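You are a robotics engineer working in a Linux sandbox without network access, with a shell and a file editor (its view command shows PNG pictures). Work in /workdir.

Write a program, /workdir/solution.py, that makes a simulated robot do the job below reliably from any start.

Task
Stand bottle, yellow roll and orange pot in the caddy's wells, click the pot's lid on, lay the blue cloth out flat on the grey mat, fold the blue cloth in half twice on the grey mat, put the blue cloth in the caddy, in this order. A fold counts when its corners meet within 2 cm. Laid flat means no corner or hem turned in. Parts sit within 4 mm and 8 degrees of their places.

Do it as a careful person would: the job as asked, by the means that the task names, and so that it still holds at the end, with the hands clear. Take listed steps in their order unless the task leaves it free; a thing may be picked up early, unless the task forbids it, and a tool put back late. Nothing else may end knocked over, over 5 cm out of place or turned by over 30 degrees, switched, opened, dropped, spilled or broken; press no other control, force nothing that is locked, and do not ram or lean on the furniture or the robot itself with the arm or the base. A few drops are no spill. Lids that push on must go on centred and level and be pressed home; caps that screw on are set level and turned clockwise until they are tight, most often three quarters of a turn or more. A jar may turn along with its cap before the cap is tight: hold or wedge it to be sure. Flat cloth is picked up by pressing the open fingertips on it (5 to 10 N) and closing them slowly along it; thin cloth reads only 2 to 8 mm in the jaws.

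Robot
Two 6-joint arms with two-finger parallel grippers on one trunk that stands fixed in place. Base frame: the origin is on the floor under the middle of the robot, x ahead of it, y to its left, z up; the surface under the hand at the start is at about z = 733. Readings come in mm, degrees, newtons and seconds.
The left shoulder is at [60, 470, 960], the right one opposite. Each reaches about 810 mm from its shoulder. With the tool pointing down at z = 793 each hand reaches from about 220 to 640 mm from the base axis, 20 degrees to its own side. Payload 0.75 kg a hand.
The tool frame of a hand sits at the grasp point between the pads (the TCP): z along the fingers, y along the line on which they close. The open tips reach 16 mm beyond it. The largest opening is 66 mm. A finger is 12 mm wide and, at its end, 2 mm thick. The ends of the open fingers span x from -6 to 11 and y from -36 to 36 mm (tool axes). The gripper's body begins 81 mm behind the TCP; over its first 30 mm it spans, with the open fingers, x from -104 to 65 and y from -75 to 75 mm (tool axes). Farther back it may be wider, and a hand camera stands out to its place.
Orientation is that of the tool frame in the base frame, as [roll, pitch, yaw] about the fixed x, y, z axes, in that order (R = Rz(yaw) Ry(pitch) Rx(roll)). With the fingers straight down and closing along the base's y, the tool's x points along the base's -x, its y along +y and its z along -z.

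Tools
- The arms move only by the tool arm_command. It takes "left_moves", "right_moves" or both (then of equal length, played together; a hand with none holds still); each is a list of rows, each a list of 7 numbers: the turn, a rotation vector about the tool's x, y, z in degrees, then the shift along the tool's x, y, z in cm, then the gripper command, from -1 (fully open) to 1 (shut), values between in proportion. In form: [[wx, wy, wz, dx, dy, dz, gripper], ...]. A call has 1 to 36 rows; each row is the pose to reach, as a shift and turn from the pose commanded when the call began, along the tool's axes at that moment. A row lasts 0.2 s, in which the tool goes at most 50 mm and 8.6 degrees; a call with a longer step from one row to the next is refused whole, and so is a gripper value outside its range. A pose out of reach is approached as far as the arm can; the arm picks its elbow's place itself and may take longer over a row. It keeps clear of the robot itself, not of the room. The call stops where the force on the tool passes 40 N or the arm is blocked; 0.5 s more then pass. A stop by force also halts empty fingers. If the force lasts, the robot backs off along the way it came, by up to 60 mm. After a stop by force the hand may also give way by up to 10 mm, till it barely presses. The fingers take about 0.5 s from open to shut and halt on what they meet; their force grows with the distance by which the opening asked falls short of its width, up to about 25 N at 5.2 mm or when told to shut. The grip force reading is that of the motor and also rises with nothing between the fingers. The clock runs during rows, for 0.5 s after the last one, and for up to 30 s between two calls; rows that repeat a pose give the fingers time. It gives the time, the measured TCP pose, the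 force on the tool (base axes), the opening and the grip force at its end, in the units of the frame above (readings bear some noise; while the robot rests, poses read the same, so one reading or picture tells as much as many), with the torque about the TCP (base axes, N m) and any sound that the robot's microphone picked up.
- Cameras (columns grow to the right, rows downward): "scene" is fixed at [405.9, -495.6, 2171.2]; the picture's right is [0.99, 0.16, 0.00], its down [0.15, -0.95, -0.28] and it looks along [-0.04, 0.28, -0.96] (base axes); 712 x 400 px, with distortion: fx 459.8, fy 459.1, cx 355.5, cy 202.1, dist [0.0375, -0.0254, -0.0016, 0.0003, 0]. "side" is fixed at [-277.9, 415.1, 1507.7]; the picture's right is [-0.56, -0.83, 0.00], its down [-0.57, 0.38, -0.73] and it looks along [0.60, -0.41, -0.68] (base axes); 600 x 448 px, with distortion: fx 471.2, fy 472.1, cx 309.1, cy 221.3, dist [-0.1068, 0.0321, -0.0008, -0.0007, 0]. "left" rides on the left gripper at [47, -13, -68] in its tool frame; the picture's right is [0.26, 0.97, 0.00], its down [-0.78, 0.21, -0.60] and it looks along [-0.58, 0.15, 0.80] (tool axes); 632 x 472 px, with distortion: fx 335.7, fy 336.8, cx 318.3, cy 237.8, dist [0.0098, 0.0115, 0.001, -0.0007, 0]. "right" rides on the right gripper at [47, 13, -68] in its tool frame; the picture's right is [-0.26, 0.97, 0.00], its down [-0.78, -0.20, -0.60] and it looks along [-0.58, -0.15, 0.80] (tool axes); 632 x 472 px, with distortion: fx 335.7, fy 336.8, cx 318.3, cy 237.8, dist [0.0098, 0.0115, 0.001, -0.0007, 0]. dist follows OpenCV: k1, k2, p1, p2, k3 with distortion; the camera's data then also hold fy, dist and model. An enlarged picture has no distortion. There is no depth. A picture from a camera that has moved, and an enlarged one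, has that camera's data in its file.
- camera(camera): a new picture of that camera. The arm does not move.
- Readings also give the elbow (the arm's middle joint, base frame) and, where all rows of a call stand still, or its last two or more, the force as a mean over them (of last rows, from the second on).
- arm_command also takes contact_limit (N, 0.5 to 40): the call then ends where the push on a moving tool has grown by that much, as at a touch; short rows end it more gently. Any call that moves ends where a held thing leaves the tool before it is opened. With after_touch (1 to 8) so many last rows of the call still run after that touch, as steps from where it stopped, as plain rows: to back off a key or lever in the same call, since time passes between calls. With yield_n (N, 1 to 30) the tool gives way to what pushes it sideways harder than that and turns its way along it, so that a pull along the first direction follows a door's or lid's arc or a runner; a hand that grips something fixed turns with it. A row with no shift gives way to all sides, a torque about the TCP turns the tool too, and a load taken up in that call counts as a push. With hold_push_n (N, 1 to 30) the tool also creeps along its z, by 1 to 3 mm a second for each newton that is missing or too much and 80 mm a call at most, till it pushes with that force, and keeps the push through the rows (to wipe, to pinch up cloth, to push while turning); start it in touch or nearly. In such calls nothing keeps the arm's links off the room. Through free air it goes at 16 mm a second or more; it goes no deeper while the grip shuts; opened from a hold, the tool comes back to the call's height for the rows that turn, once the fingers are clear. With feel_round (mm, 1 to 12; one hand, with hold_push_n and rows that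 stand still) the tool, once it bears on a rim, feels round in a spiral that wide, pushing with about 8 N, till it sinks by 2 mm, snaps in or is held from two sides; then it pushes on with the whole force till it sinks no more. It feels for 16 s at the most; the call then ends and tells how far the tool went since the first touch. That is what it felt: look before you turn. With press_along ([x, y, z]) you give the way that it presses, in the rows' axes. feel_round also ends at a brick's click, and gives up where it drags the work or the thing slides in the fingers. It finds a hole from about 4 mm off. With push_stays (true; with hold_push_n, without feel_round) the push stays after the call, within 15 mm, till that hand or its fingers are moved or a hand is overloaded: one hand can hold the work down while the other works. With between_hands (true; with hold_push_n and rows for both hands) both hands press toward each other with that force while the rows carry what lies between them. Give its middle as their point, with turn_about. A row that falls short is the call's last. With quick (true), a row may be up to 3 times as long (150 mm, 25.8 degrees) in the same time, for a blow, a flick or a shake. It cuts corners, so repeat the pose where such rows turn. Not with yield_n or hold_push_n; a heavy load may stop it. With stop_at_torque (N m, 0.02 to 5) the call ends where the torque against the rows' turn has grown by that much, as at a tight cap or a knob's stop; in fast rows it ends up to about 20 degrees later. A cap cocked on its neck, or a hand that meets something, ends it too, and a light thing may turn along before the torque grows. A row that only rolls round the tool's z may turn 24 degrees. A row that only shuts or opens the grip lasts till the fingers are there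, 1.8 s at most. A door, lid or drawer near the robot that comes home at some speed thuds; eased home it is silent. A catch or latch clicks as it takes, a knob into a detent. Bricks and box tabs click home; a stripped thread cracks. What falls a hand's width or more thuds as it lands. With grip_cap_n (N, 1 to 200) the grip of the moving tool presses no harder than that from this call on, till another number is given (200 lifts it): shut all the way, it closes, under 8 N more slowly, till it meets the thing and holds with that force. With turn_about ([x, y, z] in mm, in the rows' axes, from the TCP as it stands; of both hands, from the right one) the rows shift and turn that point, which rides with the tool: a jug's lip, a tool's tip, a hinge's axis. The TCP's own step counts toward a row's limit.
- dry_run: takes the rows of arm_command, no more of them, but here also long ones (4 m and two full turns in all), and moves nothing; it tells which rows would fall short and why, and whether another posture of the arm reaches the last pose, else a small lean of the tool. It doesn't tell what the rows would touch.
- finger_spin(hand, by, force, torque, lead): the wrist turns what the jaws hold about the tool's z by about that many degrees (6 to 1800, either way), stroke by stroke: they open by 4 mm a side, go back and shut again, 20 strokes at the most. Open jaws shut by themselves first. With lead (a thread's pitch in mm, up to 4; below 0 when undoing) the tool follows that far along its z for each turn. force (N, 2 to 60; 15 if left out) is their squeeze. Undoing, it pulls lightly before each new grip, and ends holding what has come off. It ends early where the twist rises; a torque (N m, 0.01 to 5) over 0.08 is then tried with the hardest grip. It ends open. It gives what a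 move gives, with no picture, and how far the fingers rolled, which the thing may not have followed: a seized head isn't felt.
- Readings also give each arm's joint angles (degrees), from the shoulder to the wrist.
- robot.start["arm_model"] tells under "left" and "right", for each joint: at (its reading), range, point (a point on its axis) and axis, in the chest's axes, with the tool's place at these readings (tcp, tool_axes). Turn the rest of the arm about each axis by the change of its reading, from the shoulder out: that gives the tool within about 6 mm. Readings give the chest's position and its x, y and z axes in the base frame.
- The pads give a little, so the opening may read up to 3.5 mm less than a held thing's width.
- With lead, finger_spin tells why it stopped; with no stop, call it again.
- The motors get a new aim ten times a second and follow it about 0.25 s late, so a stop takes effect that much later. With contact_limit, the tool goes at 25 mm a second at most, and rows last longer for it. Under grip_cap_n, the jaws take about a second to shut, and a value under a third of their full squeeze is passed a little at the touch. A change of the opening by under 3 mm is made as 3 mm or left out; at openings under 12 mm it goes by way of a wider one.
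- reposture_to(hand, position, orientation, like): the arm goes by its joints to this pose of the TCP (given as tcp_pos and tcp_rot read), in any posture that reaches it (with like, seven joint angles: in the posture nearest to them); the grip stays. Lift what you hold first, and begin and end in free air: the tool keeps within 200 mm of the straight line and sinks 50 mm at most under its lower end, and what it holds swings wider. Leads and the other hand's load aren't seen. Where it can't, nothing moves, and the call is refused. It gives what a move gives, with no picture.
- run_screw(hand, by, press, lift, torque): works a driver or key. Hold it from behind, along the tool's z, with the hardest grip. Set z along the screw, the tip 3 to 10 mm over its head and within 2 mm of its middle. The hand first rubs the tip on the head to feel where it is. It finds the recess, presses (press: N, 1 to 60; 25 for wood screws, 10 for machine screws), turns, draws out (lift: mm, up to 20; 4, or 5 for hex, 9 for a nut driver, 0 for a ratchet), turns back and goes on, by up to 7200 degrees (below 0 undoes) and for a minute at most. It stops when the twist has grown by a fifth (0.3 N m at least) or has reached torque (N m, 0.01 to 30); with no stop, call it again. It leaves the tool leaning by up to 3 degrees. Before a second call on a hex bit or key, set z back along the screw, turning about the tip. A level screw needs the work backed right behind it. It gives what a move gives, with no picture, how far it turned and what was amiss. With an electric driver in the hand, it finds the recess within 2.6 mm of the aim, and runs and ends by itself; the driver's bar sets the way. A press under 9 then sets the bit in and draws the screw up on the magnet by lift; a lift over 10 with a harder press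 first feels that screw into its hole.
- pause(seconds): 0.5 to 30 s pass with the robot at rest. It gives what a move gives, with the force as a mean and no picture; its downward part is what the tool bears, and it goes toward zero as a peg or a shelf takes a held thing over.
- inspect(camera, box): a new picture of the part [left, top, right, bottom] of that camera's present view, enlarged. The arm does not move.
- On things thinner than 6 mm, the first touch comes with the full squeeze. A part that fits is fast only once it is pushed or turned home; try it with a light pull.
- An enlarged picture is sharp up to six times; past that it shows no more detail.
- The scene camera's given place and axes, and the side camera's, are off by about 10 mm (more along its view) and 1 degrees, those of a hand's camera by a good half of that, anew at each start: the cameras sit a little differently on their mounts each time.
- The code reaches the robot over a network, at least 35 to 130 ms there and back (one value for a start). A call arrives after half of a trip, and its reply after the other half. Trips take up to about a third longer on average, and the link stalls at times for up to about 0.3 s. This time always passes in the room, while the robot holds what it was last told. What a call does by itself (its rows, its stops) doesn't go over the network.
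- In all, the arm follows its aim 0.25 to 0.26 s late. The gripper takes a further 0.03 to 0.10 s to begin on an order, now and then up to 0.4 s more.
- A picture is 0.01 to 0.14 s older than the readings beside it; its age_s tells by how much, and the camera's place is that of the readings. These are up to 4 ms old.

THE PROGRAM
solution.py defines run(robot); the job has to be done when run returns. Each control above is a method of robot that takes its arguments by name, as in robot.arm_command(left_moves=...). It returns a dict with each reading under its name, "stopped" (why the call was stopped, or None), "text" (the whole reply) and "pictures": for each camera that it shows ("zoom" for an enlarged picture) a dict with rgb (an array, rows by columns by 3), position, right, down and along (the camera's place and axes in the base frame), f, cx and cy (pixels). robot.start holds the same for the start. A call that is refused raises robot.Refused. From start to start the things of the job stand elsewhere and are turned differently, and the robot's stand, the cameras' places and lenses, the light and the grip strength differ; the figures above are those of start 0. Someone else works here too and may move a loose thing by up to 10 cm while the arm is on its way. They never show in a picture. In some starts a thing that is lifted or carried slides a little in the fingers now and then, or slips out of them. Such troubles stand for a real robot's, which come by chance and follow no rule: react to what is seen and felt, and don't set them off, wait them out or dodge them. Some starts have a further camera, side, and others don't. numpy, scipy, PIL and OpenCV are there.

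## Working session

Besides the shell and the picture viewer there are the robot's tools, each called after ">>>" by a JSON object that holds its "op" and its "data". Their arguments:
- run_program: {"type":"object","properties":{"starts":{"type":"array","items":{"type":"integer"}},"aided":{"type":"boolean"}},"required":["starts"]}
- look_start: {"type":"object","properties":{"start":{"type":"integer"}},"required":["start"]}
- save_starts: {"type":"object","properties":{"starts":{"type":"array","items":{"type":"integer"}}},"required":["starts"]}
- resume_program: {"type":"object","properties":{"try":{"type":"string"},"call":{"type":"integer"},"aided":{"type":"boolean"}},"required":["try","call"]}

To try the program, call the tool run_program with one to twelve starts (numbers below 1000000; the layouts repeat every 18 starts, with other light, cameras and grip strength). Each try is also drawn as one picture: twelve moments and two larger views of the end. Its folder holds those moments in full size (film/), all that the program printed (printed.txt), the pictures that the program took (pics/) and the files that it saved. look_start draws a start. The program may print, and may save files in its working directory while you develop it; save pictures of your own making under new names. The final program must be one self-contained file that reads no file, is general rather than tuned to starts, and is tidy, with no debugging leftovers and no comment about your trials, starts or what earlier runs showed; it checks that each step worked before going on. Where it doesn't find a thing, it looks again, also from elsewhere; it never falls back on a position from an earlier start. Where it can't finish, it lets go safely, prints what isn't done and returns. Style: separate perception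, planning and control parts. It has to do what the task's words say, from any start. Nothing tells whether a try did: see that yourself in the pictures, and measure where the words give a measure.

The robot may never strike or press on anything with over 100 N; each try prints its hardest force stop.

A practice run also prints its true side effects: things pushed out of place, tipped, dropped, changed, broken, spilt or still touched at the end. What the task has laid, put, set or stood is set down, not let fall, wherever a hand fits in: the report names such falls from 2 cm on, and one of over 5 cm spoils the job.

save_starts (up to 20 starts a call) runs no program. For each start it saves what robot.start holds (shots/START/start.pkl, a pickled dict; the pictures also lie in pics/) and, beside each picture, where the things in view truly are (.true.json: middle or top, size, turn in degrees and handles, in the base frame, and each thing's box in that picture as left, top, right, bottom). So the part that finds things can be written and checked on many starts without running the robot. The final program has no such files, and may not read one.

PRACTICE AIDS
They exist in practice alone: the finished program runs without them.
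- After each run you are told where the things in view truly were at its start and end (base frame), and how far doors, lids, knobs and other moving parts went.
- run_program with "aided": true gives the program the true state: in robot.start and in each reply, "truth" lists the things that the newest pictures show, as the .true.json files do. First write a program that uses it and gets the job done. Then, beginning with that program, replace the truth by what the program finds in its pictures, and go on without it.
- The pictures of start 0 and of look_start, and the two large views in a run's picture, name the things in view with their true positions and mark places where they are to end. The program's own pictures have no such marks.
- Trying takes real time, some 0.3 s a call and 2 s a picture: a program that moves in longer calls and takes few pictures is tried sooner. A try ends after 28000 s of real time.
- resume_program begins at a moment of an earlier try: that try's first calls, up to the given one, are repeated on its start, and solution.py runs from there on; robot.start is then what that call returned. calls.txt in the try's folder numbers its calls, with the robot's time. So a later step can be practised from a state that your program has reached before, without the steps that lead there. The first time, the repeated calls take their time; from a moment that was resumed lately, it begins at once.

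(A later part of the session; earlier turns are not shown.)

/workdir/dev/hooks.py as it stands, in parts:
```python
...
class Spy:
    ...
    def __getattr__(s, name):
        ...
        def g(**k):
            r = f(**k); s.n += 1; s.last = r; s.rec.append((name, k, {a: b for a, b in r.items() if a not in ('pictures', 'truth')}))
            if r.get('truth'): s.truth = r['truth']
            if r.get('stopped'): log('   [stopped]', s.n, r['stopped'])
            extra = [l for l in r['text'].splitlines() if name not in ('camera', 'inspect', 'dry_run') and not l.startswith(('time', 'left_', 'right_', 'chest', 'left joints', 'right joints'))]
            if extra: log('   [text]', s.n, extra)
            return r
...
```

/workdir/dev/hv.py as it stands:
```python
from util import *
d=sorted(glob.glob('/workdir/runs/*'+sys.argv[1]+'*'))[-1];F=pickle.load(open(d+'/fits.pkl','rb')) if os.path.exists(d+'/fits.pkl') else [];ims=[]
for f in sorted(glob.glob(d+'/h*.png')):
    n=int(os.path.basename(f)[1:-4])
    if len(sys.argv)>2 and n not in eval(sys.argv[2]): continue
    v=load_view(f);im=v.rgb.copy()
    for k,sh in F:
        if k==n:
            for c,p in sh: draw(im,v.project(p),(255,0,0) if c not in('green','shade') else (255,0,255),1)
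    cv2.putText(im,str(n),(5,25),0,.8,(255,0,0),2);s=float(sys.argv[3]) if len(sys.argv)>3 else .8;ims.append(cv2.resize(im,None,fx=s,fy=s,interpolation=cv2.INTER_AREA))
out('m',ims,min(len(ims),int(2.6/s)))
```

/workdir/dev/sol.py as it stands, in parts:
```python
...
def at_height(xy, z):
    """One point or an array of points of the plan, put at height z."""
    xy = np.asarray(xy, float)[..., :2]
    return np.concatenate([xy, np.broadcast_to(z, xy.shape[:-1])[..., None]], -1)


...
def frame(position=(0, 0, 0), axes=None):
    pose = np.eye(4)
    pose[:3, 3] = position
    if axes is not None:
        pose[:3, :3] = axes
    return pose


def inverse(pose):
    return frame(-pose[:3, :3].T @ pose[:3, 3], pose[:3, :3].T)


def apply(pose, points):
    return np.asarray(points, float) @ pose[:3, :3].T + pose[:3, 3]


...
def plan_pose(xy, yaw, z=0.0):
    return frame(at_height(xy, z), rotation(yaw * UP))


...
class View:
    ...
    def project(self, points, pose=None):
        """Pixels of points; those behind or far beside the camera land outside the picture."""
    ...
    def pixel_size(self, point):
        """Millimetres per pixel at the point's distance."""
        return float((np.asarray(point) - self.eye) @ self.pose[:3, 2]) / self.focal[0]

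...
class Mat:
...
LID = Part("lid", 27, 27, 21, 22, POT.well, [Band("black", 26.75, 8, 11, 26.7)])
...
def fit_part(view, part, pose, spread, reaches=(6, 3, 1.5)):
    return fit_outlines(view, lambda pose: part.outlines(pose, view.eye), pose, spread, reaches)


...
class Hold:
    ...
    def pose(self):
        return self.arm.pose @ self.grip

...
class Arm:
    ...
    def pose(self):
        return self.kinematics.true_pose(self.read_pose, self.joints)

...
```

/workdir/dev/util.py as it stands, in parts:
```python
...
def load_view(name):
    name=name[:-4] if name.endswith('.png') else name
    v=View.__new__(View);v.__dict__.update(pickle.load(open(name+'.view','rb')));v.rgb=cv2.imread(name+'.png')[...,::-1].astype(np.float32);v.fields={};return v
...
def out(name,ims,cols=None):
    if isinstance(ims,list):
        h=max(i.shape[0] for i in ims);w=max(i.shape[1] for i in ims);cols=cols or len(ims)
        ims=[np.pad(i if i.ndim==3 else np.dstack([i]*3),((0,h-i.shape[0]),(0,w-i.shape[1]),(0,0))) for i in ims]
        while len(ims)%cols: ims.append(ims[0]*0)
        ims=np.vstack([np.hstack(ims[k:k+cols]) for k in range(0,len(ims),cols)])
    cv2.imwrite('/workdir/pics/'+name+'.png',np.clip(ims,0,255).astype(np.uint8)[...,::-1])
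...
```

```bash
cd /workdir; for d in $(ls -d runs/* | tail -6); do echo $d; grep -v "\.find_\|\.fitted\|feed\|survey" $d/log.txt | cut -c1-150 | tail -30; tail -3 $d/printed.txt; done
```

```text
runs/021_start0
saved state at call 30 real 55
116 press 4 [-0.6  0.2  0.3] [-0.1 -0.4  2.5] 
120 seen [-1.1  0.7  1.5]
bottle done 120 165
192 the roll did not find the caddy where it was and was set down; looking again
219 the roll did not find the caddy where it was and was set down; looking again
246 the roll did not find the caddy where it was and was set down; looking again
274 the roll did not find the caddy where it was and was set down; looking again
302 the roll did not find the caddy where it was and was set down; looking again
330 the roll did not find the caddy where it was and was set down; looking again
358 the roll did not find the caddy where it was and was set down; looking again
386 the roll did not find the caddy where it was and was set down; looking again
412 the roll did not find the caddy where it was and was set down; looking again
FAIL the roll could not be put in its place
saved stowed at call 413 real 594
runs/021_start2
   [text] 438 ['stops so far: 5, the hardest at 52 N']
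   [text] 439 ['stops so far: 5, the hardest at 52 N']
   [text] 440 ['stops so far: 5, the hardest at 52 N']
440 press 12 [1.8 0.7 0.4] [-4.8 -2.5 23.2] 
   [stopped] 441 stopped in row 4 (right hand): the force on the tool passed its limit at 46 N (the readings are from after the stop); the commanded p
   [text] 441 ['stops so far: 6, the hardest at 52 N', 'stopped in row 4 (right hand): the force on the tool passed its limit at 46 N (the readings ar
441 press 24 [2.1 1.  0.8] [-1.7 -0.2  4.9] 
   [text] 442 ['stops so far: 6, the hardest at 52 N']
   [text] 443 ['stops so far: 6, the hardest at 52 N']
   [text] 445 ['stops so far: 6, the hardest at 52 N']
   [text] 447 ['stops so far: 6, the hardest at 52 N']
   [stopped] 448 stopped in row 6 (right hand): the force on the tool passed its limit at 61 N (the readings are from after the stop); the commanded p
   [text] 448 ['stops so far: 7, the hardest at 61 N', 'stopped in row 6 (right hand): the force on the tool passed its limit at 61 N (the readings ar
   [stopped] 450 stopped in row 5 (right hand): the force on the tool passed its limit at 51 N (the readings are from after the stop); the commanded p
   [text] 450 ['stops so far: 8, the hardest at 61 N', 'stopped in row 5 (right hand): the force on the tool passed its limit at 51 N (the readings ar
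   [text] 451 ['stops so far: 8, the hardest at 61 N']
   [text] 452 ['stops so far: 8, the hardest at 61 N']
452 the lid would not go in and was set down; looking again
   [text] 453 ['stops so far: 8, the hardest at 61 N']
456 the lid is out of this hand's reach; looking again
459 the lid is out of this hand's reach; looking again
462 the lid is out of this hand's reach; looking again
465 the lid is out of this hand's reach; looking again
468 the lid is out of this hand's reach; looking again
   [text] 472 ['stops so far: 8, the hardest at 61 N']
473 the lid is no longer where it was; looking again
   [text] 474 ['stops so far: 8, the hardest at 61 N']
477 the lid is out of this hand's reach; looking again
FAIL the lid could not be put in its place
saved stowed at call 477 real 699
runs/021_start4
   [text] 427 ['stops so far: 5, the hardest at 50 N']
   [text] 428 ['stops so far: 5, the hardest at 50 N']
   [text] 429 ['stops so far: 5, the hardest at 50 N']
   [text] 430 ['stops so far: 5, the hardest at 50 N']
430 press 12 [ 2.  -0.7 -1. ] [-6.1 -0.3 29.1] 
   [stopped] 431 stopped in row 3 (right hand): the force on the tool passed its limit at 50 N (the readings are from after the stop); the commanded p
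   [text] 431 ['stops so far: 6, the hardest at 50 N', 'stopped in row 3 (right hand): the force on the tool passed its limit at 50 N (the readings ar
431 press 24 [ 2.7 -0.4 -0.6] [-0.7  0.   5.6] 
   [text] 432 ['stops so far: 6, the hardest at 50 N']
   [text] 433 ['stops so far: 6, the hardest at 50 N']
   [text] 435 ['stops so far: 6, the hardest at 50 N']
   [text] 437 ['stops so far: 6, the hardest at 50 N']
   [stopped] 438 stopped in row 6 (right hand): the force on the tool passed its limit at 49 N (the readings are from after the stop); the commanded p
   [text] 438 ['stops so far: 7, the hardest at 50 N', 'stopped in row 6 (right hand): the force on the tool passed its limit at 49 N (the readings ar
   [stopped] 440 stopped in row 4 (right hand): the force on the tool passed its limit at 55 N (the readings are from after the stop); the commanded p
   [text] 440 ['stops so far: 8, the hardest at 55 N', 'stopped in row 4 (right hand): the force on the tool passed its limit at 55 N (the readings ar
   [text] 441 ['stops so far: 8, the hardest at 55 N']
   [text] 442 ['stops so far: 8, the hardest at 55 N']
442 the lid would not go in and was set down; looking again
   [text] 443 ['stops so far: 8, the hardest at 55 N']
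446 the lid is out of this hand's reach; looking again
449 the lid is out of this hand's reach; looking again
   [text] 456 ['stops so far: 8, the hardest at 55 N']
457 the lid is no longer where it was; looking again
   [text] 458 ['stops so far: 8, the hardest at 55 N']
467 the lid is out of this hand's reach; looking again
470 the lid is out of this hand's reach; looking again
473 the lid is out of this hand's reach; looking again
FAIL the lid could not be put in its place
saved stowed at call 473 real 651
runs/021_start5
   [text] 476 ['stops so far: 5, the hardest at 46 N']
476 press 24 [2.8 0.1 0.1] [-13.5  -0.3  35. ] 
   [stopped] 477 stopped in row 3 (right hand): the force on the tool passed its limit at 42 N (the readings are from after the stop); the commanded p
   [text] 477 ['stops so far: 6, the hardest at 46 N', 'stopped in row 3 (right hand): the force on the tool passed its limit at 42 N (the readings ar
477 press 36 [3.8 0.5 0.9] [ 0.5 -0.8  5.4] 
   [text] 478 ['stops so far: 6, the hardest at 46 N']
   [text] 479 ['stops so far: 6, the hardest at 46 N']
   [text] 481 ['stops so far: 6, the hardest at 46 N']
   [text] 483 ['stops so far: 6, the hardest at 46 N']
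   [stopped] 484 stopped in row 8 (right hand): the force on the tool passed its limit at 42 N (the readings are from after the stop); the commanded p
   [text] 484 ['stops so far: 7, the hardest at 46 N', 'stopped in row 8 (right hand): the force on the tool passed its limit at 42 N (the readings ar
   [stopped] 486 stopped in row 8 (right hand): the force on the tool passed its limit at 48 N (the readings are from after the stop); the commanded p
   [text] 486 ['stops so far: 8, the hardest at 48 N', 'stopped in row 8 (right hand): the force on the tool passed its limit at 48 N (the readings ar
   [stopped] 488 stopped in row 8 (right hand): the force on the tool passed its limit at 45 N (the readings are from after the stop); the commanded p
   [text] 488 ['stops so far: 9, the hardest at 48 N', 'stopped in row 8 (right hand): the force on the tool passed its limit at 45 N (the readings ar
   [stopped] 490 stopped in row 14 (right hand): the force on the tool passed its limit at 41 N (the readings are from after the stop); the commanded 
   [text] 490 ['stops so far: 10, the hardest at 48 N', 'stopped in row 14 (right hand): the force on the tool passed its limit at 41 N (the readings 
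   [text] 491 ['stops so far: 10, the hardest at 48 N']
   [text] 492 ['stops so far: 10, the hardest at 48 N']
492 the lid would not go in and was set down; looking again
   [text] 493 ['stops so far: 10, the hardest at 48 N']
496 the lid is out of this hand's reach; looking again
499 the lid is out of this hand's reach; looking again
502 the lid is out of this hand's reach; looking again
505 the lid is out of this hand's reach; looking again
511 the lid is out of this hand's reach; looking again
514 the lid is out of this hand's reach; looking again
520 the lid is out of this hand's reach; looking again
FAIL the lid could not be put in its place
saved stowed at call 520 real 738
runs/021_start6
   [text] 443 ['stops so far: 5, the hardest at 42 N']
   [text] 445 ['stops so far: 5, the hardest at 42 N']
   [text] 446 ['stops so far: 5, the hardest at 42 N']
   [text] 447 ['stops so far: 5, the hardest at 42 N']
   [text] 448 ['stops so far: 5, the hardest at 42 N']
   [text] 449 ['stops so far: 5, the hardest at 42 N']
449 press 12 [0.2 0.5 0.1] [-5.  -3.6 17.8] 
   [text] 450 ['stops so far: 5, the hardest at 42 N']
450 press 24 [ 0.8  0.7 -0.3] [-12.1  -7.9  33.9] 
   [stopped] 451 stopped in row 2 (right hand): the force on the tool passed its limit at 46 N (the readings are from after the stop); the commanded p
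   [text] 451 ['stops so far: 6, the hardest at 46 N', 'stopped in row 2 (right hand): the force on the tool passed its limit at 46 N (the readings ar
451 press 36 [1.2 0.9 0.3] [-1.6 -0.5  4.6] 
   [text] 452 ['stops so far: 6, the hardest at 46 N']
   [text] 453 ['stops so far: 6, the hardest at 46 N']
   [text] 455 ['stops so far: 6, the hardest at 46 N']
   [text] 457 ['stops so far: 6, the hardest at 46 N']
   [text] 458 ['stops so far: 6, the hardest at 46 N']
   [stopped] 460 stopped in row 1 (right hand): the held thing left the tool; the commanded pose is now the measured one
   [text] 460 ['stops so far: 6, the hardest at 46 N', 'stopped in row 1 (right hand): the held thing left the tool; the commanded pose is now the mea
460 the lid has slipped out of the hand; looking again
   [text] 461 ['stops so far: 6, the hardest at 46 N']
470 the lid is out of this hand's reach; looking again
473 the lid is out of this hand's reach; looking again
476 the lid is out of this hand's reach; looking again
479 the lid is out of this hand's reach; looking again
482 the lid is out of this hand's reach; looking again
485 the lid is out of this hand's reach; looking again
488 the lid is out of this hand's reach; looking again
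FAIL the lid could not be put in its place
saved stowed at call 488 real 692
runs/021_start7
   [text] 413 ['stops so far: 5, the hardest at 51 N']
   [text] 414 ['stops so far: 5, the hardest at 51 N']
   [text] 415 ['stops so far: 5, the hardest at 51 N']
   [text] 416 ['stops so far: 5, the hardest at 51 N']
   [text] 417 ['stops so far: 5, the hardest at 51 N']
417 press 12 [ 1.5  0.3 -1.1] [-7.6 -3.  30.2] 
   [stopped] 418 stopped in row 3 (right hand): the force on the tool passed its limit at 46 N (the readings are from after the stop); the commanded p
   [text] 418 ['stops so far: 6, the hardest at 51 N', 'stopped in row 3 (right hand): the force on the tool passed its limit at 46 N (the readings ar
418 press 24 [ 2.4  0.5 -0.3] [-1.2  0.   7.7] 
   [text] 419 ['stops so far: 6, the hardest at 51 N']
   [text] 420 ['stops so far: 6, the hardest at 51 N']
   [text] 422 ['stops so far: 6, the hardest at 51 N']
   [text] 424 ['stops so far: 6, the hardest at 51 N']
   [stopped] 425 stopped in row 6 (right hand): the force on the tool passed its limit at 60 N (the readings are from after the stop); the commanded p
   [text] 425 ['stops so far: 7, the hardest at 60 N', 'stopped in row 6 (right hand): the force on the tool passed its limit at 60 N (the readings ar
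   [stopped] 427 stopped in row 5 (right hand): the force on the tool passed its limit at 60 N (the readings are from after the stop); the commanded p
   [text] 427 ['stops so far: 8, the hardest at 60 N', 'stopped in row 5 (right hand): the force on the tool passed its limit at 60 N (the readings ar
   [text] 428 ['stops so far: 8, the hardest at 60 N']
   [text] 429 ['stops so far: 8, the hardest at 60 N']
429 the lid would not go in and was set down; looking again
   [text] 430 ['stops so far: 8, the hardest at 60 N']
433 the lid is out of this hand's reach; looking again
436 the lid is out of this hand's reach; looking again
439 the lid is out of this hand's reach; looking again
445 the lid is out of this hand's reach; looking again
448 the lid is out of this hand's reach; looking again
457 the lid is out of this hand's reach; looking again
460 the lid is out of this hand's reach; looking again
FAIL the lid could not be put in its place
saved stowed at call 460 real 636
```

```bash
cd /workdir && sed -i "s/'chest', 'left joints', 'right joints'))/'chest', 'left joints', 'right joints', 'stops so far'))/; s/if r.get('stopped'): log('   \[stopped\]', s.n, r\['stopped'\])/pass/" dev/hooks.py; for s in 2 5 6; do grep -v "\.find_\|\.fitted\|survey\|stops so far" runs/021_start$s/log.txt | awk '/pot done/{f=1} f' | head -9 | cut -c1-160; done;  grep -h "feed\|press\|seen" runs/021_start[4567]/log.txt | awk '$1<370' | cut -c1-70 | head -90 | column -c 220
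```

```text
pot done 298 421
343 the lid is no longer where it was; looking again
383 feed -2 [-0.3 -0.2  1.9] [0.9 0.8 0.7]
384 feed 0 [-0.3 -0.3  0.2] [0.3 0.9 1.4]
385 feed 2 [ 0.3  0.  -2.2] [ 0.8 -0.3  0.1]
386 feed 4 [-0.   0.2 -4.4] [0.  0.9 1.1]
   [text] 387 ['heard: snap']
387 press 12 [ 1.9  0.9 -0.5] [-7.4 -4.3 25.8] 
   [stopped] 388 stopped in row 4 (right hand): the force on the tool passed its limit at 47 N (the readings are from after the stop); the commanded pose is now
pot done 326 449
332 the lid is no longer where it was; looking again
416 feed -2 [-1.  -0.9  2. ] [-0.1 -0.6  0.6]
417 feed 0 [ 0.1 -0.  -0.6] [-0.8 -0.3  0.8]
418 feed 2 [ 0.6  0.6 -2. ] [ 0.9 -0.2  0.6]
419 feed 4 [-0.8  0.6 -3.4] [ 1.  -1.2  0.8]
   [text] 420 ['heard: snap']
420 press 12 [1.5 0.8 0.1] [-7.3 -1.  22. ] 
   [stopped] 421 stopped in row 5 (right hand): the force on the tool passed its limit at 40 N (the readings are from after the stop); the commanded pose is now
pot done 300 414
372 feed -2 [0.2 1.3 3.1] [ 0.4  0.2 -0.1]
373 feed 0 [-0.1  0.9  0.7] [-0.4  0.9  0.5]
374 feed 2 [-0.2  0.9 -1.2] [-0.7  0.1  0.6]
375 feed 4 [-0.5  0.6 -2.7] [-0.2  0.3  0.5]
   [text] 376 ['heard: snap']
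376 press 12 [ 0.9  0.5 -0.2] [-3.9 -2.3 14.4] 
377 press 24 [ 3.2  2.  -0.2] [-8.6 -5.5 25.6] 
   [stopped] 378 stopped in row 5 (right hand): the force on the tool passed its limit at 40 N (the readings are from after the stop); the commanded pose is nowbash: column: command not found
```

```bash
cd /workdir && for s in 2 4 5 6 7; do echo S$s; grep -v "\.find_\|\.fitted\|survey\|stops so far" runs/021_start$s/log.txt | awk '/pot done/{exit} /feed/{n++; last=$0; next} {if(n) print "  feeds",n,last; n=0; print}' | cut -c1-110; done; grep "fitted\|NOT" runs/021_start0/log.txt | sed -n 8,16p; grep -B3 "lid is no longer" runs/021_start[25]/log.txt | head -8|cut -c1-170; python3 dev/hv.py 021_start0 "[180,182,184]" .8; cp pics/m.png pics/a.png;  python3 dev/hv.py 021_start2 "[343]" .8; cp pics/m.png pics/b.png; python3 dev/hv.py 021_start5 "[332]" .8; python3 -c "
import cv2,numpy as np
a,b,c=[cv2.imread('pics/%s.png'%n) for n in 'abm'];r=np.hstack([b,c]);r=np.pad(r,((0,0),(0,a.shape[1]-r.shape[1]),(0,0)));cv2.imwrite('pics/m.png',np.vstack([a,r]))"
```

```text
S2
saved state at call 30 real 52
54 the bottle slid in the fingers and was set down; looking again
  feeds 6 130 feed 8 [-0.2  0.5 -6.7] [-1.8  0.  -0.4]
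131 press 4 [ 2.   1.3 -0.2] [-1.  -0.4  7.3] 
135 seen [ 2.1  0.2 -0.1]
bottle done 135 195
  feeds 7 208 feed 10 [ 0.   0.1 -7.2] [0.1 0.2 0. ]
209 press 4 [1.2 0.6 1.2] [-0.6 -0.7  4.3] 
213 seen [-0.5  0.1  2.6]
roll done 213 304
  feeds 6 293 feed 8 [ 0.1 -0.4 -8. ] [ 0.6 -1.3  1.3]
294 press 4 [ 0.1 -0.6 -0.5] [-1.8 -3.5 12.5] 
298 seen [ 0.7 -0.5 -0.6]
S4
saved state at call 30 real 50
  feeds 6 109 feed 8 [-0.2  1.  -6.4] [ 0.6  0.1 -0.2]
110 press 4 [1.5 0.6 1. ] [-2.1 -1.1 11.7] 
114 seen [-1.1  0.5  1.4]
bottle done 114 147
  feeds 6 194 feed 8 [ 0.7  0.4 -6.6] [-3.  -0.5  0.9]
195 press 4 [ 2.4  0.5 -1.1] [-1.  -0.3  5.8] 
199 seen [0.8 0.2 1.6]
roll done 199 258
  feeds 6 281 feed 8 [ 0.2 -0.1 -6.8] [-0.7  0.  -0.1]
282 press 4 [ 1.8 -0.2  0.2] [-0.6 -0.5  7.3] 
286 seen [-0.4  0.3  0.4]
S5
saved state at call 30 real 53
51 the bottle slid in the fingers and was set down; looking again
  feeds 5 140 feed 6 [-1.3  0.2 -6. ] [-2.   0.1 -0.5]
141 press 4 [0.4 0.4 0.8] [-1.4 -0.1  5.9] 
145 seen [-0.  -0.3  1.2]
bottle done 145 198
  feeds 7 232 feed 10 [-1.  -0.1 -8.6] [ 0.8 -0.3  0.1]
233 press 4 [ 0.1 -0.4  1.4] [-1.9 -0.2  6.6] 
237 seen [ 0.4 -0.9  3.2]
roll done 237 321
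  feeds 7 321 feed 10 [ 0.6  0.5 -7.3] [0.2 0.8 1.1]
322 press 4 [1.  0.5 0.5] [-1.2  0.6  6.6] 
326 seen [ 0.7  0.7 -0.2]
S6
saved state at call 30 real 56
  feeds 5 111 feed 6 [ 0.8  0.9 -6.7] [-0.7 -0.3 -0.8]
112 press 4 [1.4 1.3 0.7] [-2.2 -2.2 11.6] 
116 seen [0.8 1.4 2.3]
bottle done 116 162
  feeds 13 202 feed 8 [-0.7 -1.2 -9.5] [-4.2 -2.3 -0.1]
203 press 4 [ 1.2 -0.3  0.2] [-0.6 -0.6  8.1] 
207 seen [ 0.  -0.4  1.5]
roll done 207 286
  feeds 13 295 feed 8 [ 0.  -1.2 -7.1] [-4.6 -2.7  1. ]
296 press 4 [ 0.6 -0.9  1.1] [-2.8 -2.   6.8] 
300 seen [ 0.7 -0.3  0.9]
S7
saved state at call 30 real 52
  feeds 6 112 feed 8 [-0.4  0.6 -6.1] [ 1.4 -0.2  0.3]
113 press 4 [0.3 0.8 0.3] [-1.5 -0.9  9.8] 
117 seen [-0.6  0.7  1.1]
bottle done 117 154
  feeds 6 191 feed 8 [ 0.  -0.2 -6.9] [-0.3  0.9  0.2]
192 press 4 [ 1.4 -0.5  0.1] [-2.4 -1.2 10.5] 
196 seen [-0.7  0.5  3. ]
roll done 196 264
  feeds 6 279 feed 8 [-0.3  0.2 -6.8] [0.5 0.1 0.6]
280 press 4 [ 0.5 -0.7 -0.2] [-2.2 -1.8 13.7] 
284 seen [ 0.1 -0.4  0.3]
     .fitted 180 [ 447.7 -351.8  730.9] -38.7 0.00
     .fitted 182 [ 447.8 -351.7  730.9] -38.6 0.16
     .fitted 184 [ 447.9 -351.8  730.8] -38.8 0.10
     .fitted 207 [ 451.5 -355.8  730.7] -38.7 0.15
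     .fitted 209 [ 447.4 -352.9  730.9] -38.7 0.05
     .fitted 211 [ 447.7 -351.8  730.9] -38.7 0.00
     .fitted 234 [ 447.4 -352.3  730.9] -38.6 0.03
     .fitted 236 [ 447.7 -351.8  730.9] -38.7 0.00
     .fitted 238 [ 447.7 -351.8  730.9] -38.7 0.00
runs/021_start2/log.txt-     .find_part 306 lid [479.2 378.6 729.5]
runs/021_start2/log.txt-     .survey 341 {'lid': [227.0, -112.0]} [ 478.  -284.9]
runs/021_start2/log.txt-     .find_part 343 NOT SEEN
runs/021_start2/log.txt:343 the lid is no longer where it was; looking again
--
runs/021_start2/log.txt-     .survey 471 {'lid': [218.0, -107.0]} [ 395.  -269.9]
runs/021_start2/log.txt-   [text] 472 ['stops so far: 8, the hardest at 61 N']
runs/021_start2/log.txt-     .find_part 473 NOT SEEN
```

View /workdir/pics/m.png

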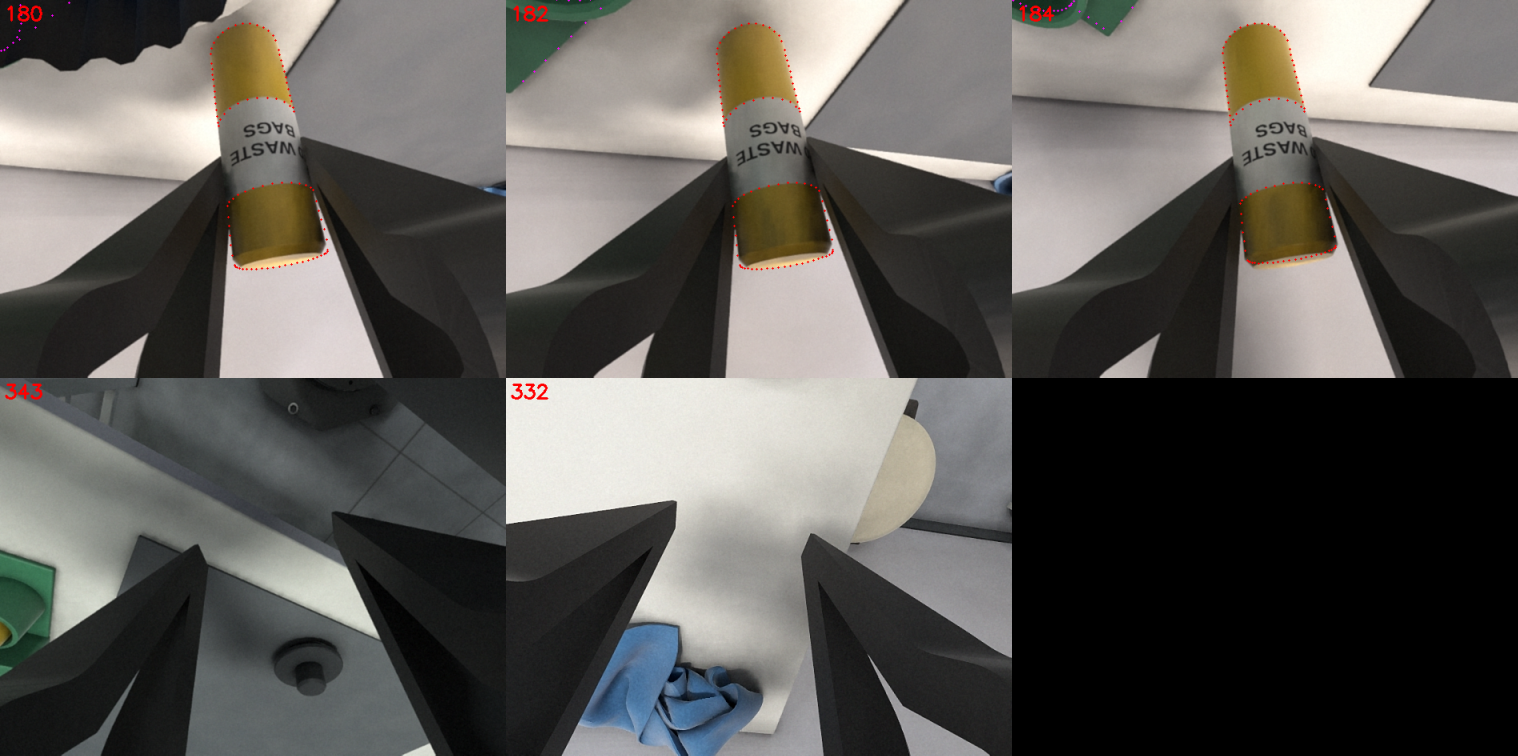

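```bash
cd /workdir && for s in 0 2 4 5 6 7; do echo S$s; grep "survey" runs/021_start$s/log.txt | head -11| cut -c13-150 | sed "s/\.0//g"; done 2>&1 | awk 'NR<75'; grep -A3 -B3 "slid in" runs/021_start[25]/log.txt | cut -c18-140
```

```text
S0
 33 {'bottle': [376, 455], 'roll': [449, 284], 'pot': [313, 266], 'lid': [327, 372]} [ 447.9 -351.7]
 74 {'bottle': [335, 5], 'roll': [449, 284], 'pot': [313, 266], 'lid': [327, 372]} [ 447.9 -351.7]
 124 {'roll': [449, 284], 'pot': [313, 266], 'lid': [327, 372]} [ 447.7 -351.8]
 157 {'roll': [335, 2], 'pot': [313, 266], 'lid': [327, 372]} [ 447.7 -351.8]
 196 {'roll': [553, -223], 'pot': [313, 266], 'lid': [327, 372]} [ 447.7 -351.8]
 223 {'roll': [549, -228], 'pot': [313, 266], 'lid': [327, 372]} [ 447.7 -351.8]
 250 {'roll': [555, -229], 'pot': [313, 266], 'lid': [327, 372]} [ 447.7 -351.8]
 278 {'roll': [554, -230], 'pot': [313, 266], 'lid': [327, 372]} [ 447.7 -351.8]
 306 {'roll': [550, -221], 'pot': [313, 266], 'lid': [327, 372]} [ 447.7 -351.8]
 334 {'roll': [554, -225], 'pot': [313, 266], 'lid': [327, 372]} [ 447.7 -351.8]
 362 {'roll': [549, -221], 'pot': [313, 266], 'lid': [327, 372]} [ 447.7 -351.8]
S2
 33 {'bottle': [353, 304], 'roll': [496, 274], 'pot': [301, 460], 'lid': [480, 376]} [ 476.1 -285.9]
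 58 {'bottle': [353, 306], 'roll': [496, 274], 'pot': [301, 460], 'lid': [480, 376]} [ 476.  -285.9]
 91 {'bottle': [335, -2], 'roll': [496, 274], 'pot': [301, 460], 'lid': [480, 376]} [ 476.  -285.9]
 139 {'roll': [496, 274], 'pot': [301, 460], 'lid': [480, 376]} [ 477.2 -285. ]
 176 {'roll': [336, 0], 'pot': [301, 460], 'lid': [480, 376]} [ 477.2 -285. ]
 217 {'pot': [301, 460], 'lid': [480, 376]} [ 477.5 -285.1]
 258 {'pot': [337, -3], 'lid': [480, 376]} [ 477.6 -285.1]
 302 {'lid': [480, 376]} [ 477.9 -284.9]
 341 {'lid': [227, -112]} [ 478.  -284.9]
 350 {'lid': [335, -7]} [ 477.9 -284.8]
 456 {'lid': [296, -207]} [ 383.7 -271. ]
S4
 33 {'bottle': [383, 156], 'roll': [417, 336], 'pot': [309, 361], 'lid': [278, 184]} [ 453.9 -417.7]
 61 {'bottle': [333, 3], 'roll': [417, 336], 'pot': [309, 361], 'lid': [278, 184]} [ 453.9 -417.8]
 118 {'roll': [417, 336], 'pot': [309, 361], 'lid': [278, 184]} [ 453.7 -417.7]
 155 {'roll': [333, 1], 'pot': [309, 361], 'lid': [278, 184]} [ 453.7 -417.6]
 203 {'pot': [309, 361], 'lid': [278, 184]} [ 454.9 -418. ]
 240 {'pot': [333, -0], 'lid': [278, 184]} [ 454.9 -418. ]
 290 {'lid': [278, 184]} [ 454.9 -418. ]
 326 {'lid': [558, 423]} [ 454.9 -418. ]
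 335 {'lid': [331, 1]} [ 455.  -417.9]
 446 {'lid': [282, -372]} [ 392.4 -349.9]
 449 {'lid': [313, -273]} [ 392.3 -350. ]
S5
 33 {'bottle': [369, 324], 'roll': [276, 261], 'pot': [483, 298], 'lid': [418, 434]} [ 449.1 -338.3]
 55 {'bottle': [370, 324], 'roll': [276, 261], 'pot': [483, 298], 'lid': [418, 434]} [ 449.1 -338.2]
 90 {'bottle': [339, -2], 'roll': [276, 261], 'pot': [483, 298], 'lid': [419, 434]} [ 449.1 -338.2]
 149 {'roll': [276, 261], 'pot': [483, 298], 'lid': [418, 434]} [ 449.2 -338.4]
 181 {'roll': [340, -1], 'pot': [483, 298], 'lid': [419, 434]} [ 449.2 -338.5]
 241 {'pot': [483, 298], 'lid': [419, 434]} [ 449.2 -338.4]
 276 {'pot': [339, -1], 'lid': [418, 434]} [ 449.2 -338.4]
 330 {'lid': [418, 434]} [ 444.2 -328.1]
 336 {'lid': [342, 432]} [ 444.1 -328. ]
 378 {'lid': [340, -7]} [ 444.3 -328.2]
 496 {'lid': [559, -379]} [ 534.4 -288.2]
S6
 33 {'bottle': [293, 450], 'roll': [469, 254], 'pot': [317, 373], 'lid': [350, 280]} [ 494.3 -294.9]
 82 {'bottle': [337, 4], 'roll': [469, 254], 'pot': [317, 373], 'lid': [350, 280]} [ 494.3 -294.9]
 120 {'roll': [469, 254], 'pot': [317, 373], 'lid': [350, 280]} [ 494.7 -294.2]
 155 {'roll': [338, 5], 'pot': [317, 373], 'lid': [350, 280]} [ 494.7 -294.2]
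 211 {'pot': [317, 373], 'lid': [350, 280]} [ 494.4 -294.4]
 248 {'pot': [338, 2], 'lid': [350, 280]} [ 494.4 -294.4]
 304 {'lid': [350, 280]} [ 495.9 -293.8]
 340 {'lid': [335, -3]} [ 495.9 -293.8]
 467 {} [ 479.2 -290. ]
 470 {'lid': [484, -190]} [ 479.2 -290. ]
 473 {'lid': [484, -191]} [ 479.2 -290. ]
S7
 33 {'bottle': [424, 275], 'roll': [491, 306], 'pot': [326, 380], 'lid': [501, 393]} [ 446.1 -380.9]
 66 {'bottle': [337, -6], 'roll': [491, 306], 'pot': [326, 380], 'lid': [501, 393]} [ 446.2 -380.9]
 121 {'roll': [491, 306], 'pot': [326, 380], 'lid': [501, 393]} [ 446.  -380.5]
 156 {'roll': [334, -4], 'pot': [326, 380], 'lid': [501, 393]} [ 446.  -380.5]
 200 {'pot': [326, 380], 'lid': [501, 393]} [ 446.2 -380.5]
 238 {'pot': [334, -4], 'lid': [501, 393]} [ 446.2 -380.5]
 288 {'lid': [501, 393]} [ 446.3 -380.5]
 330 {'lid': [331, -9]} [ 446.3 -380.5]
 433 {'lid': [313, -204]} [ 377.2 -292.4]
 436 {'lid': [284, -350]} [ 377.2 -292.5]
 439 {'lid': [306, -230]} [ 377.  -292.4]
og.txt-     .find_part 35 bottle [353.7 304.7 729.6]
og.txt-     .find_part 40 bottle [353.1 304.8 729.5]
og.txt-     .find_held 46 bottle foot [351.8 306.3 729.5] pads [ 0.5  0.3 72.5] tilt 0.3
og.txt:54 the bottle slid in the fingers and was set down; looking again
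og.txt-     .survey 58 {'bottle': [353.0, 306.0], 'roll': [496.0, 274.0], 'pot': [301.0, 460.0], 'lid': [480.0, 376.0]} [ 4
og.txt-     .find_part 60 bottle [354.1 307.1 729.6]
og.txt-     .find_part 62 bottle [353.1 306.6 730. ]

og.txt-     .find_part 35 bottle [370.7 325.9 730.2]
og.txt-     .find_part 37 bottle [370.5 325.4 730.1]
og.txt-     .find_held 43 bottle foot [369.7 325.2 730.9] pads [ 0.7 -0.2 72.2] tilt 0.3
og.txt:51 the bottle slid in the fingers and was set down; looking again
og.txt-     .survey 55 {'bottle': [370.0, 324.0], 'roll': [276.0, 261.0], 'pot': [483.0, 298.0], 'lid': [418.0, 434.0]} [ 4
og.txt-     .find_part 57 bottle [371.2 325.7 730. ]
og.txt-     .find_part 59 bottle [371.1 325.3 730.2]
```

```bash
cd /workdir && cat > dev/t9.py <<'E'
from util import *
ims=[]
for d in sorted(glob.glob('/workdir/runs/021*')):
    Z=pickle.load(open(d+'/zones.pkl','rb'));mat=Mat(*pickle.load(open(d+'/state.pkl','rb'))['more']['mat'])
    m=[t for t in pickle.load(open(d+'/state.pkl','rb'))['start']['truth'] if t['name']=='grey mat'][0];W=mat.pose@inverse(plan_pose(m['top'],0))
    for n,zone,cam,truth,stowed in Z:
        t=[t for t in truth if t['name']=='shard pot lid']
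        if not t or cam!='scene': continue
        c=apply(W,t[0]['centre'])
        if abs(c[1])<30 and zone[0][1]<0<zone[1][1] and c[2]<750:
            v=load_view(d+'/z%03d'%n);p=v.project(c).astype(int);ims.append(cv2.resize(v.rgb[p[1]-60:p[1]+60,p[0]-60:p[0]+60],None,fx=2.5,fy=2.5));print(d,n,v.rgb.shape,v.pixel_size(c),fit_part(v,LID,frame(at_height(c,733)),[8,8,.6,.2,.2,1])[1]);break
for d,n,c in (('021_start2',339,(227,-112,740)),('021_start4',324,(558,423,740))):
    v=load_view('/workdir/runs/'+d+'/z%03d'%n);p=v.project(np.array(c,float)).astype(int);ims.append(cv2.resize(np.pad(v.rgb,((60,60),(60,60),(0,0)))[p[1]:p[1]+120,p[0]:p[0]+120],None,fx=2.5,fy=2.5))
out('m',ims,4)
E
ls runs/021_start2/z33* runs/021_start2/z34* runs/021_start4/z32* | grep png | tr '\n' ' '; sed -i 's/339,(227/340,(227/' dev/t9.py; python3 dev/t9.py
```

```text
runs/021_start2/z339.png runs/021_start2/z340.png runs/021_start2/z341.png runs/021_start2/z345.png runs/021_start2/z346.png runs/021_start2/z347.png runs/021_start2/z348.png runs/021_start2/z349.png runs/021_start4/z321.png runs/021_start4/z322.png runs/021_start4/z323.png runs/021_start4/z324.png runs/021_start4/z325.png runs/021_start4/z326.png /workdir/runs/021_start2 340 (398, 712, 3) 1.6967979506161253 [np.float64(0.4)]
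/workdir/runs/021_start4 322 (398, 712, 3) 1.651957511674032 [np.float64(0.4)]
/workdir/runs/021_start5 374 (398, 712, 3) 1.660237537702068 [np.float64(0.475)]
/workdir/runs/021_start6 336 (398, 712, 3) 1.7211784853564618 [np.float64(0.525)]
/workdir/runs/021_start7 326 (398, 712, 3) 1.6412246667790917 [np.float64(0.55)]
```

View /workdir/pics/m.png

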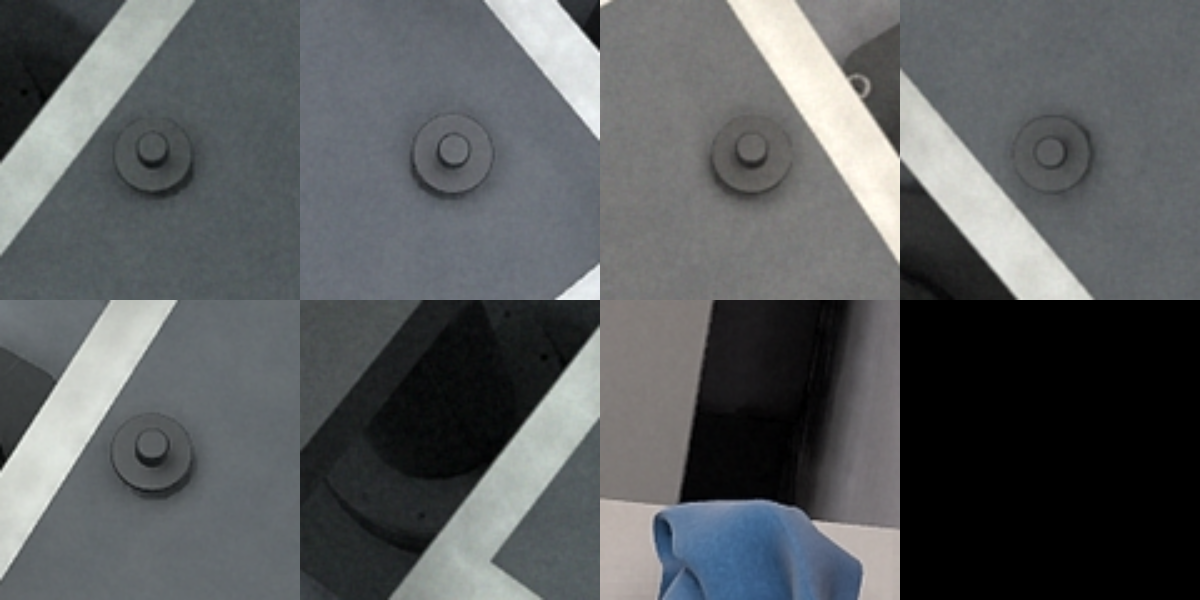

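```bash
cd /workdir && awk '/survey 276/{f=1} /survey 330/{exit} f' runs/021_start5/log.txt | cut -c1-100 | tail -22; python3 dev/hv.py 021_start5 "range(304,327)" .6
```

```text
     .survey 276 {'pot': [339.0, -1.0], 'lid': [418.0, 434.0]} [ 449.2 -338.4]
     .find_part 278 pot [339.    0.6 734.3]
     .find_part 280 pot [339.1   0.6 734.2]
     .fitted 302 [ 449.6 -337.5  729.4] -151.4 0.66
     .fitted 304 [ 449.1 -338.   729.2] -151.4 0.60
     .fitted 306 [ 448.3 -339.2  730.1] -151.3 0.75
     .fitted 308 [ 448.1 -339.3  729.6] -151.2 0.81
     .fitted 314 [ 447.9 -339.2  729.2] -151.3 0.74
315 feed -2 [-0.4  0.4  3. ] [-2.6  0.1  1.2]
316 feed 0 [0.3 0.5 1. ] [-0.7  0.2  1. ]
317 feed 2 [-0.7  1.5 -1.1] [-0.2 -0.6  0.2]
318 feed 4 [ 0.2  1.2 -2.7] [ 0.2  0.7 -0.2]
319 feed 6 [ 1.5  1.1 -4. ] [-0.8  0.1  1. ]
320 feed 8 [ 0.8  0.1 -6. ] [1.4 0.8 1. ]
321 feed 10 [ 0.6  0.5 -7.3] [0.2 0.8 1.1]
322 press 4 [1.  0.5 0.5] [-1.2  0.6  6.6] 
326 seen [ 0.7  0.7 -0.2]
pot done 326 449
```

View /workdir/pics/m.png

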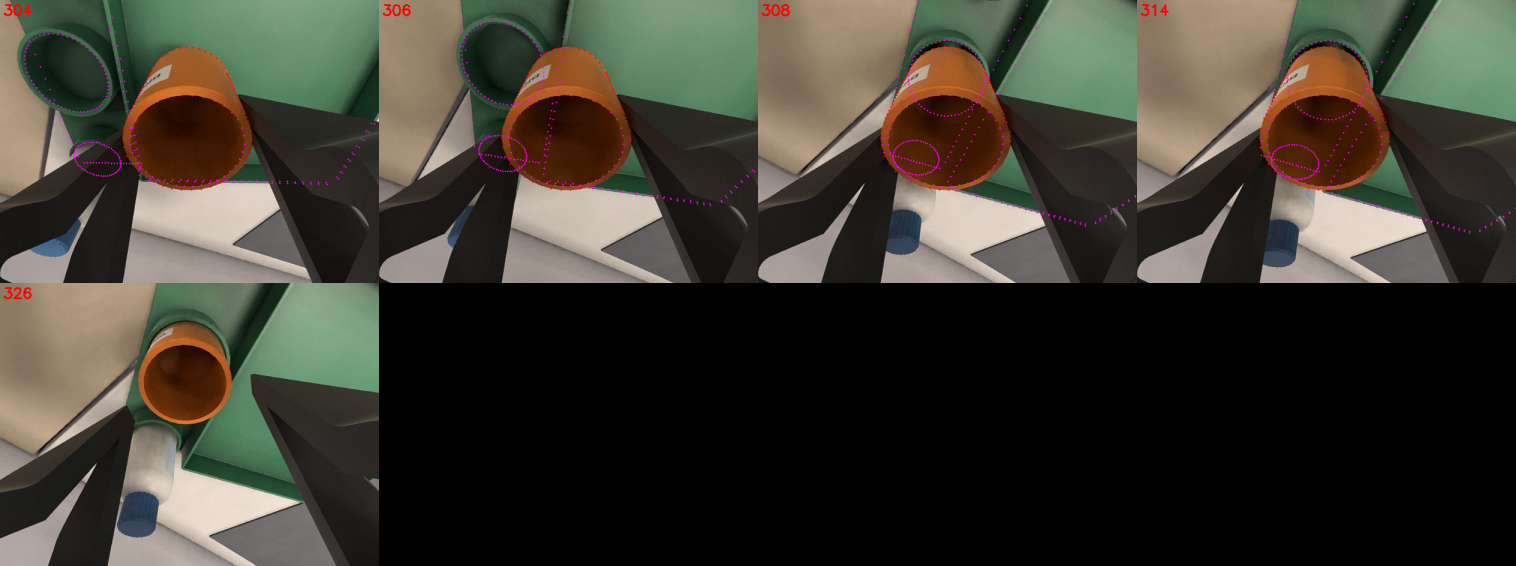

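```bash
cd /workdir && python3 - <<'E'
import pickle
for n,zone,cam,truth,st in pickle.load(open('runs/021_start5/zones.pkl','rb')):
    if 270<n<380 and cam=='scene': print(n,[(t['name'],t['centre'],t['yaw']) for t in truth if t['name'] in('caddy','shard pot lid') and 'centre' in t])
E
sed -n 322,331p runs/021_start5/calls.txt
```

```text
274 [('caddy', [443.0, -340.0, 745.0], -152.0), ('shard pot lid', [417.0, 432.0, 743.0], 141.0)]
275 [('caddy', [443.0, -340.0, 745.0], -152.0), ('shard pot lid', [417.0, 432.0, 743.0], 141.0)]
276 [('caddy', [443.0, -340.0, 745.0], -152.0), ('shard pot lid', [417.0, 432.0, 743.0], 141.0)]
328 [('caddy', [443.0, -340.0, 745.0], -152.0), ('shard pot lid', [417.0, 432.0, 743.0], 141.0)]
329 [('caddy', [443.0, -340.0, 745.0], -152.0), ('shard pot lid', [417.0, 432.0, 743.0], 141.0)]
330 [('caddy', [443.0, -340.0, 745.0], -152.0), ('shard pot lid', [417.0, 432.0, 743.0], 141.0)]
334 [('caddy', [443.0, -340.0, 745.0], -152.0), ('shard pot lid', [341.0, 430.0, 743.0], 139.0)]
335 [('caddy', [443.0, -340.0, 745.0], -152.0), ('shard pot lid', [341.0, 430.0, 743.0], 139.0)]
336 [('caddy', [443.0, -340.0, 745.0], -152.0), ('shard pot lid', [341.0, 430.0, 743.0], 139.0)]
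373 [('caddy', [443.0, -340.0, 745.0], -152.0), ('shard pot lid', [335.0, -9.0, 746.0], 138.0)]
374 [('caddy', [443.0, -340.0, 745.0], -152.0), ('shard pot lid', [335.0, -9.0, 746.0], 138.0)]
375 [('caddy', [443.0, -340.0, 745.0], -152.0), ('shard pot lid', [335.0, -9.0, 746.0], 138.0)]
322 331.5 s arm_command
323 332.3 s arm_command
324 333.8 s arm_command
325 335.4 s arm_command
326 335.7 s camera
327 339.4 s arm_command
328 339.5 s inspect
329 339.7 s inspect
330 339.8 s inspect
331 344.0 s arm_command
```

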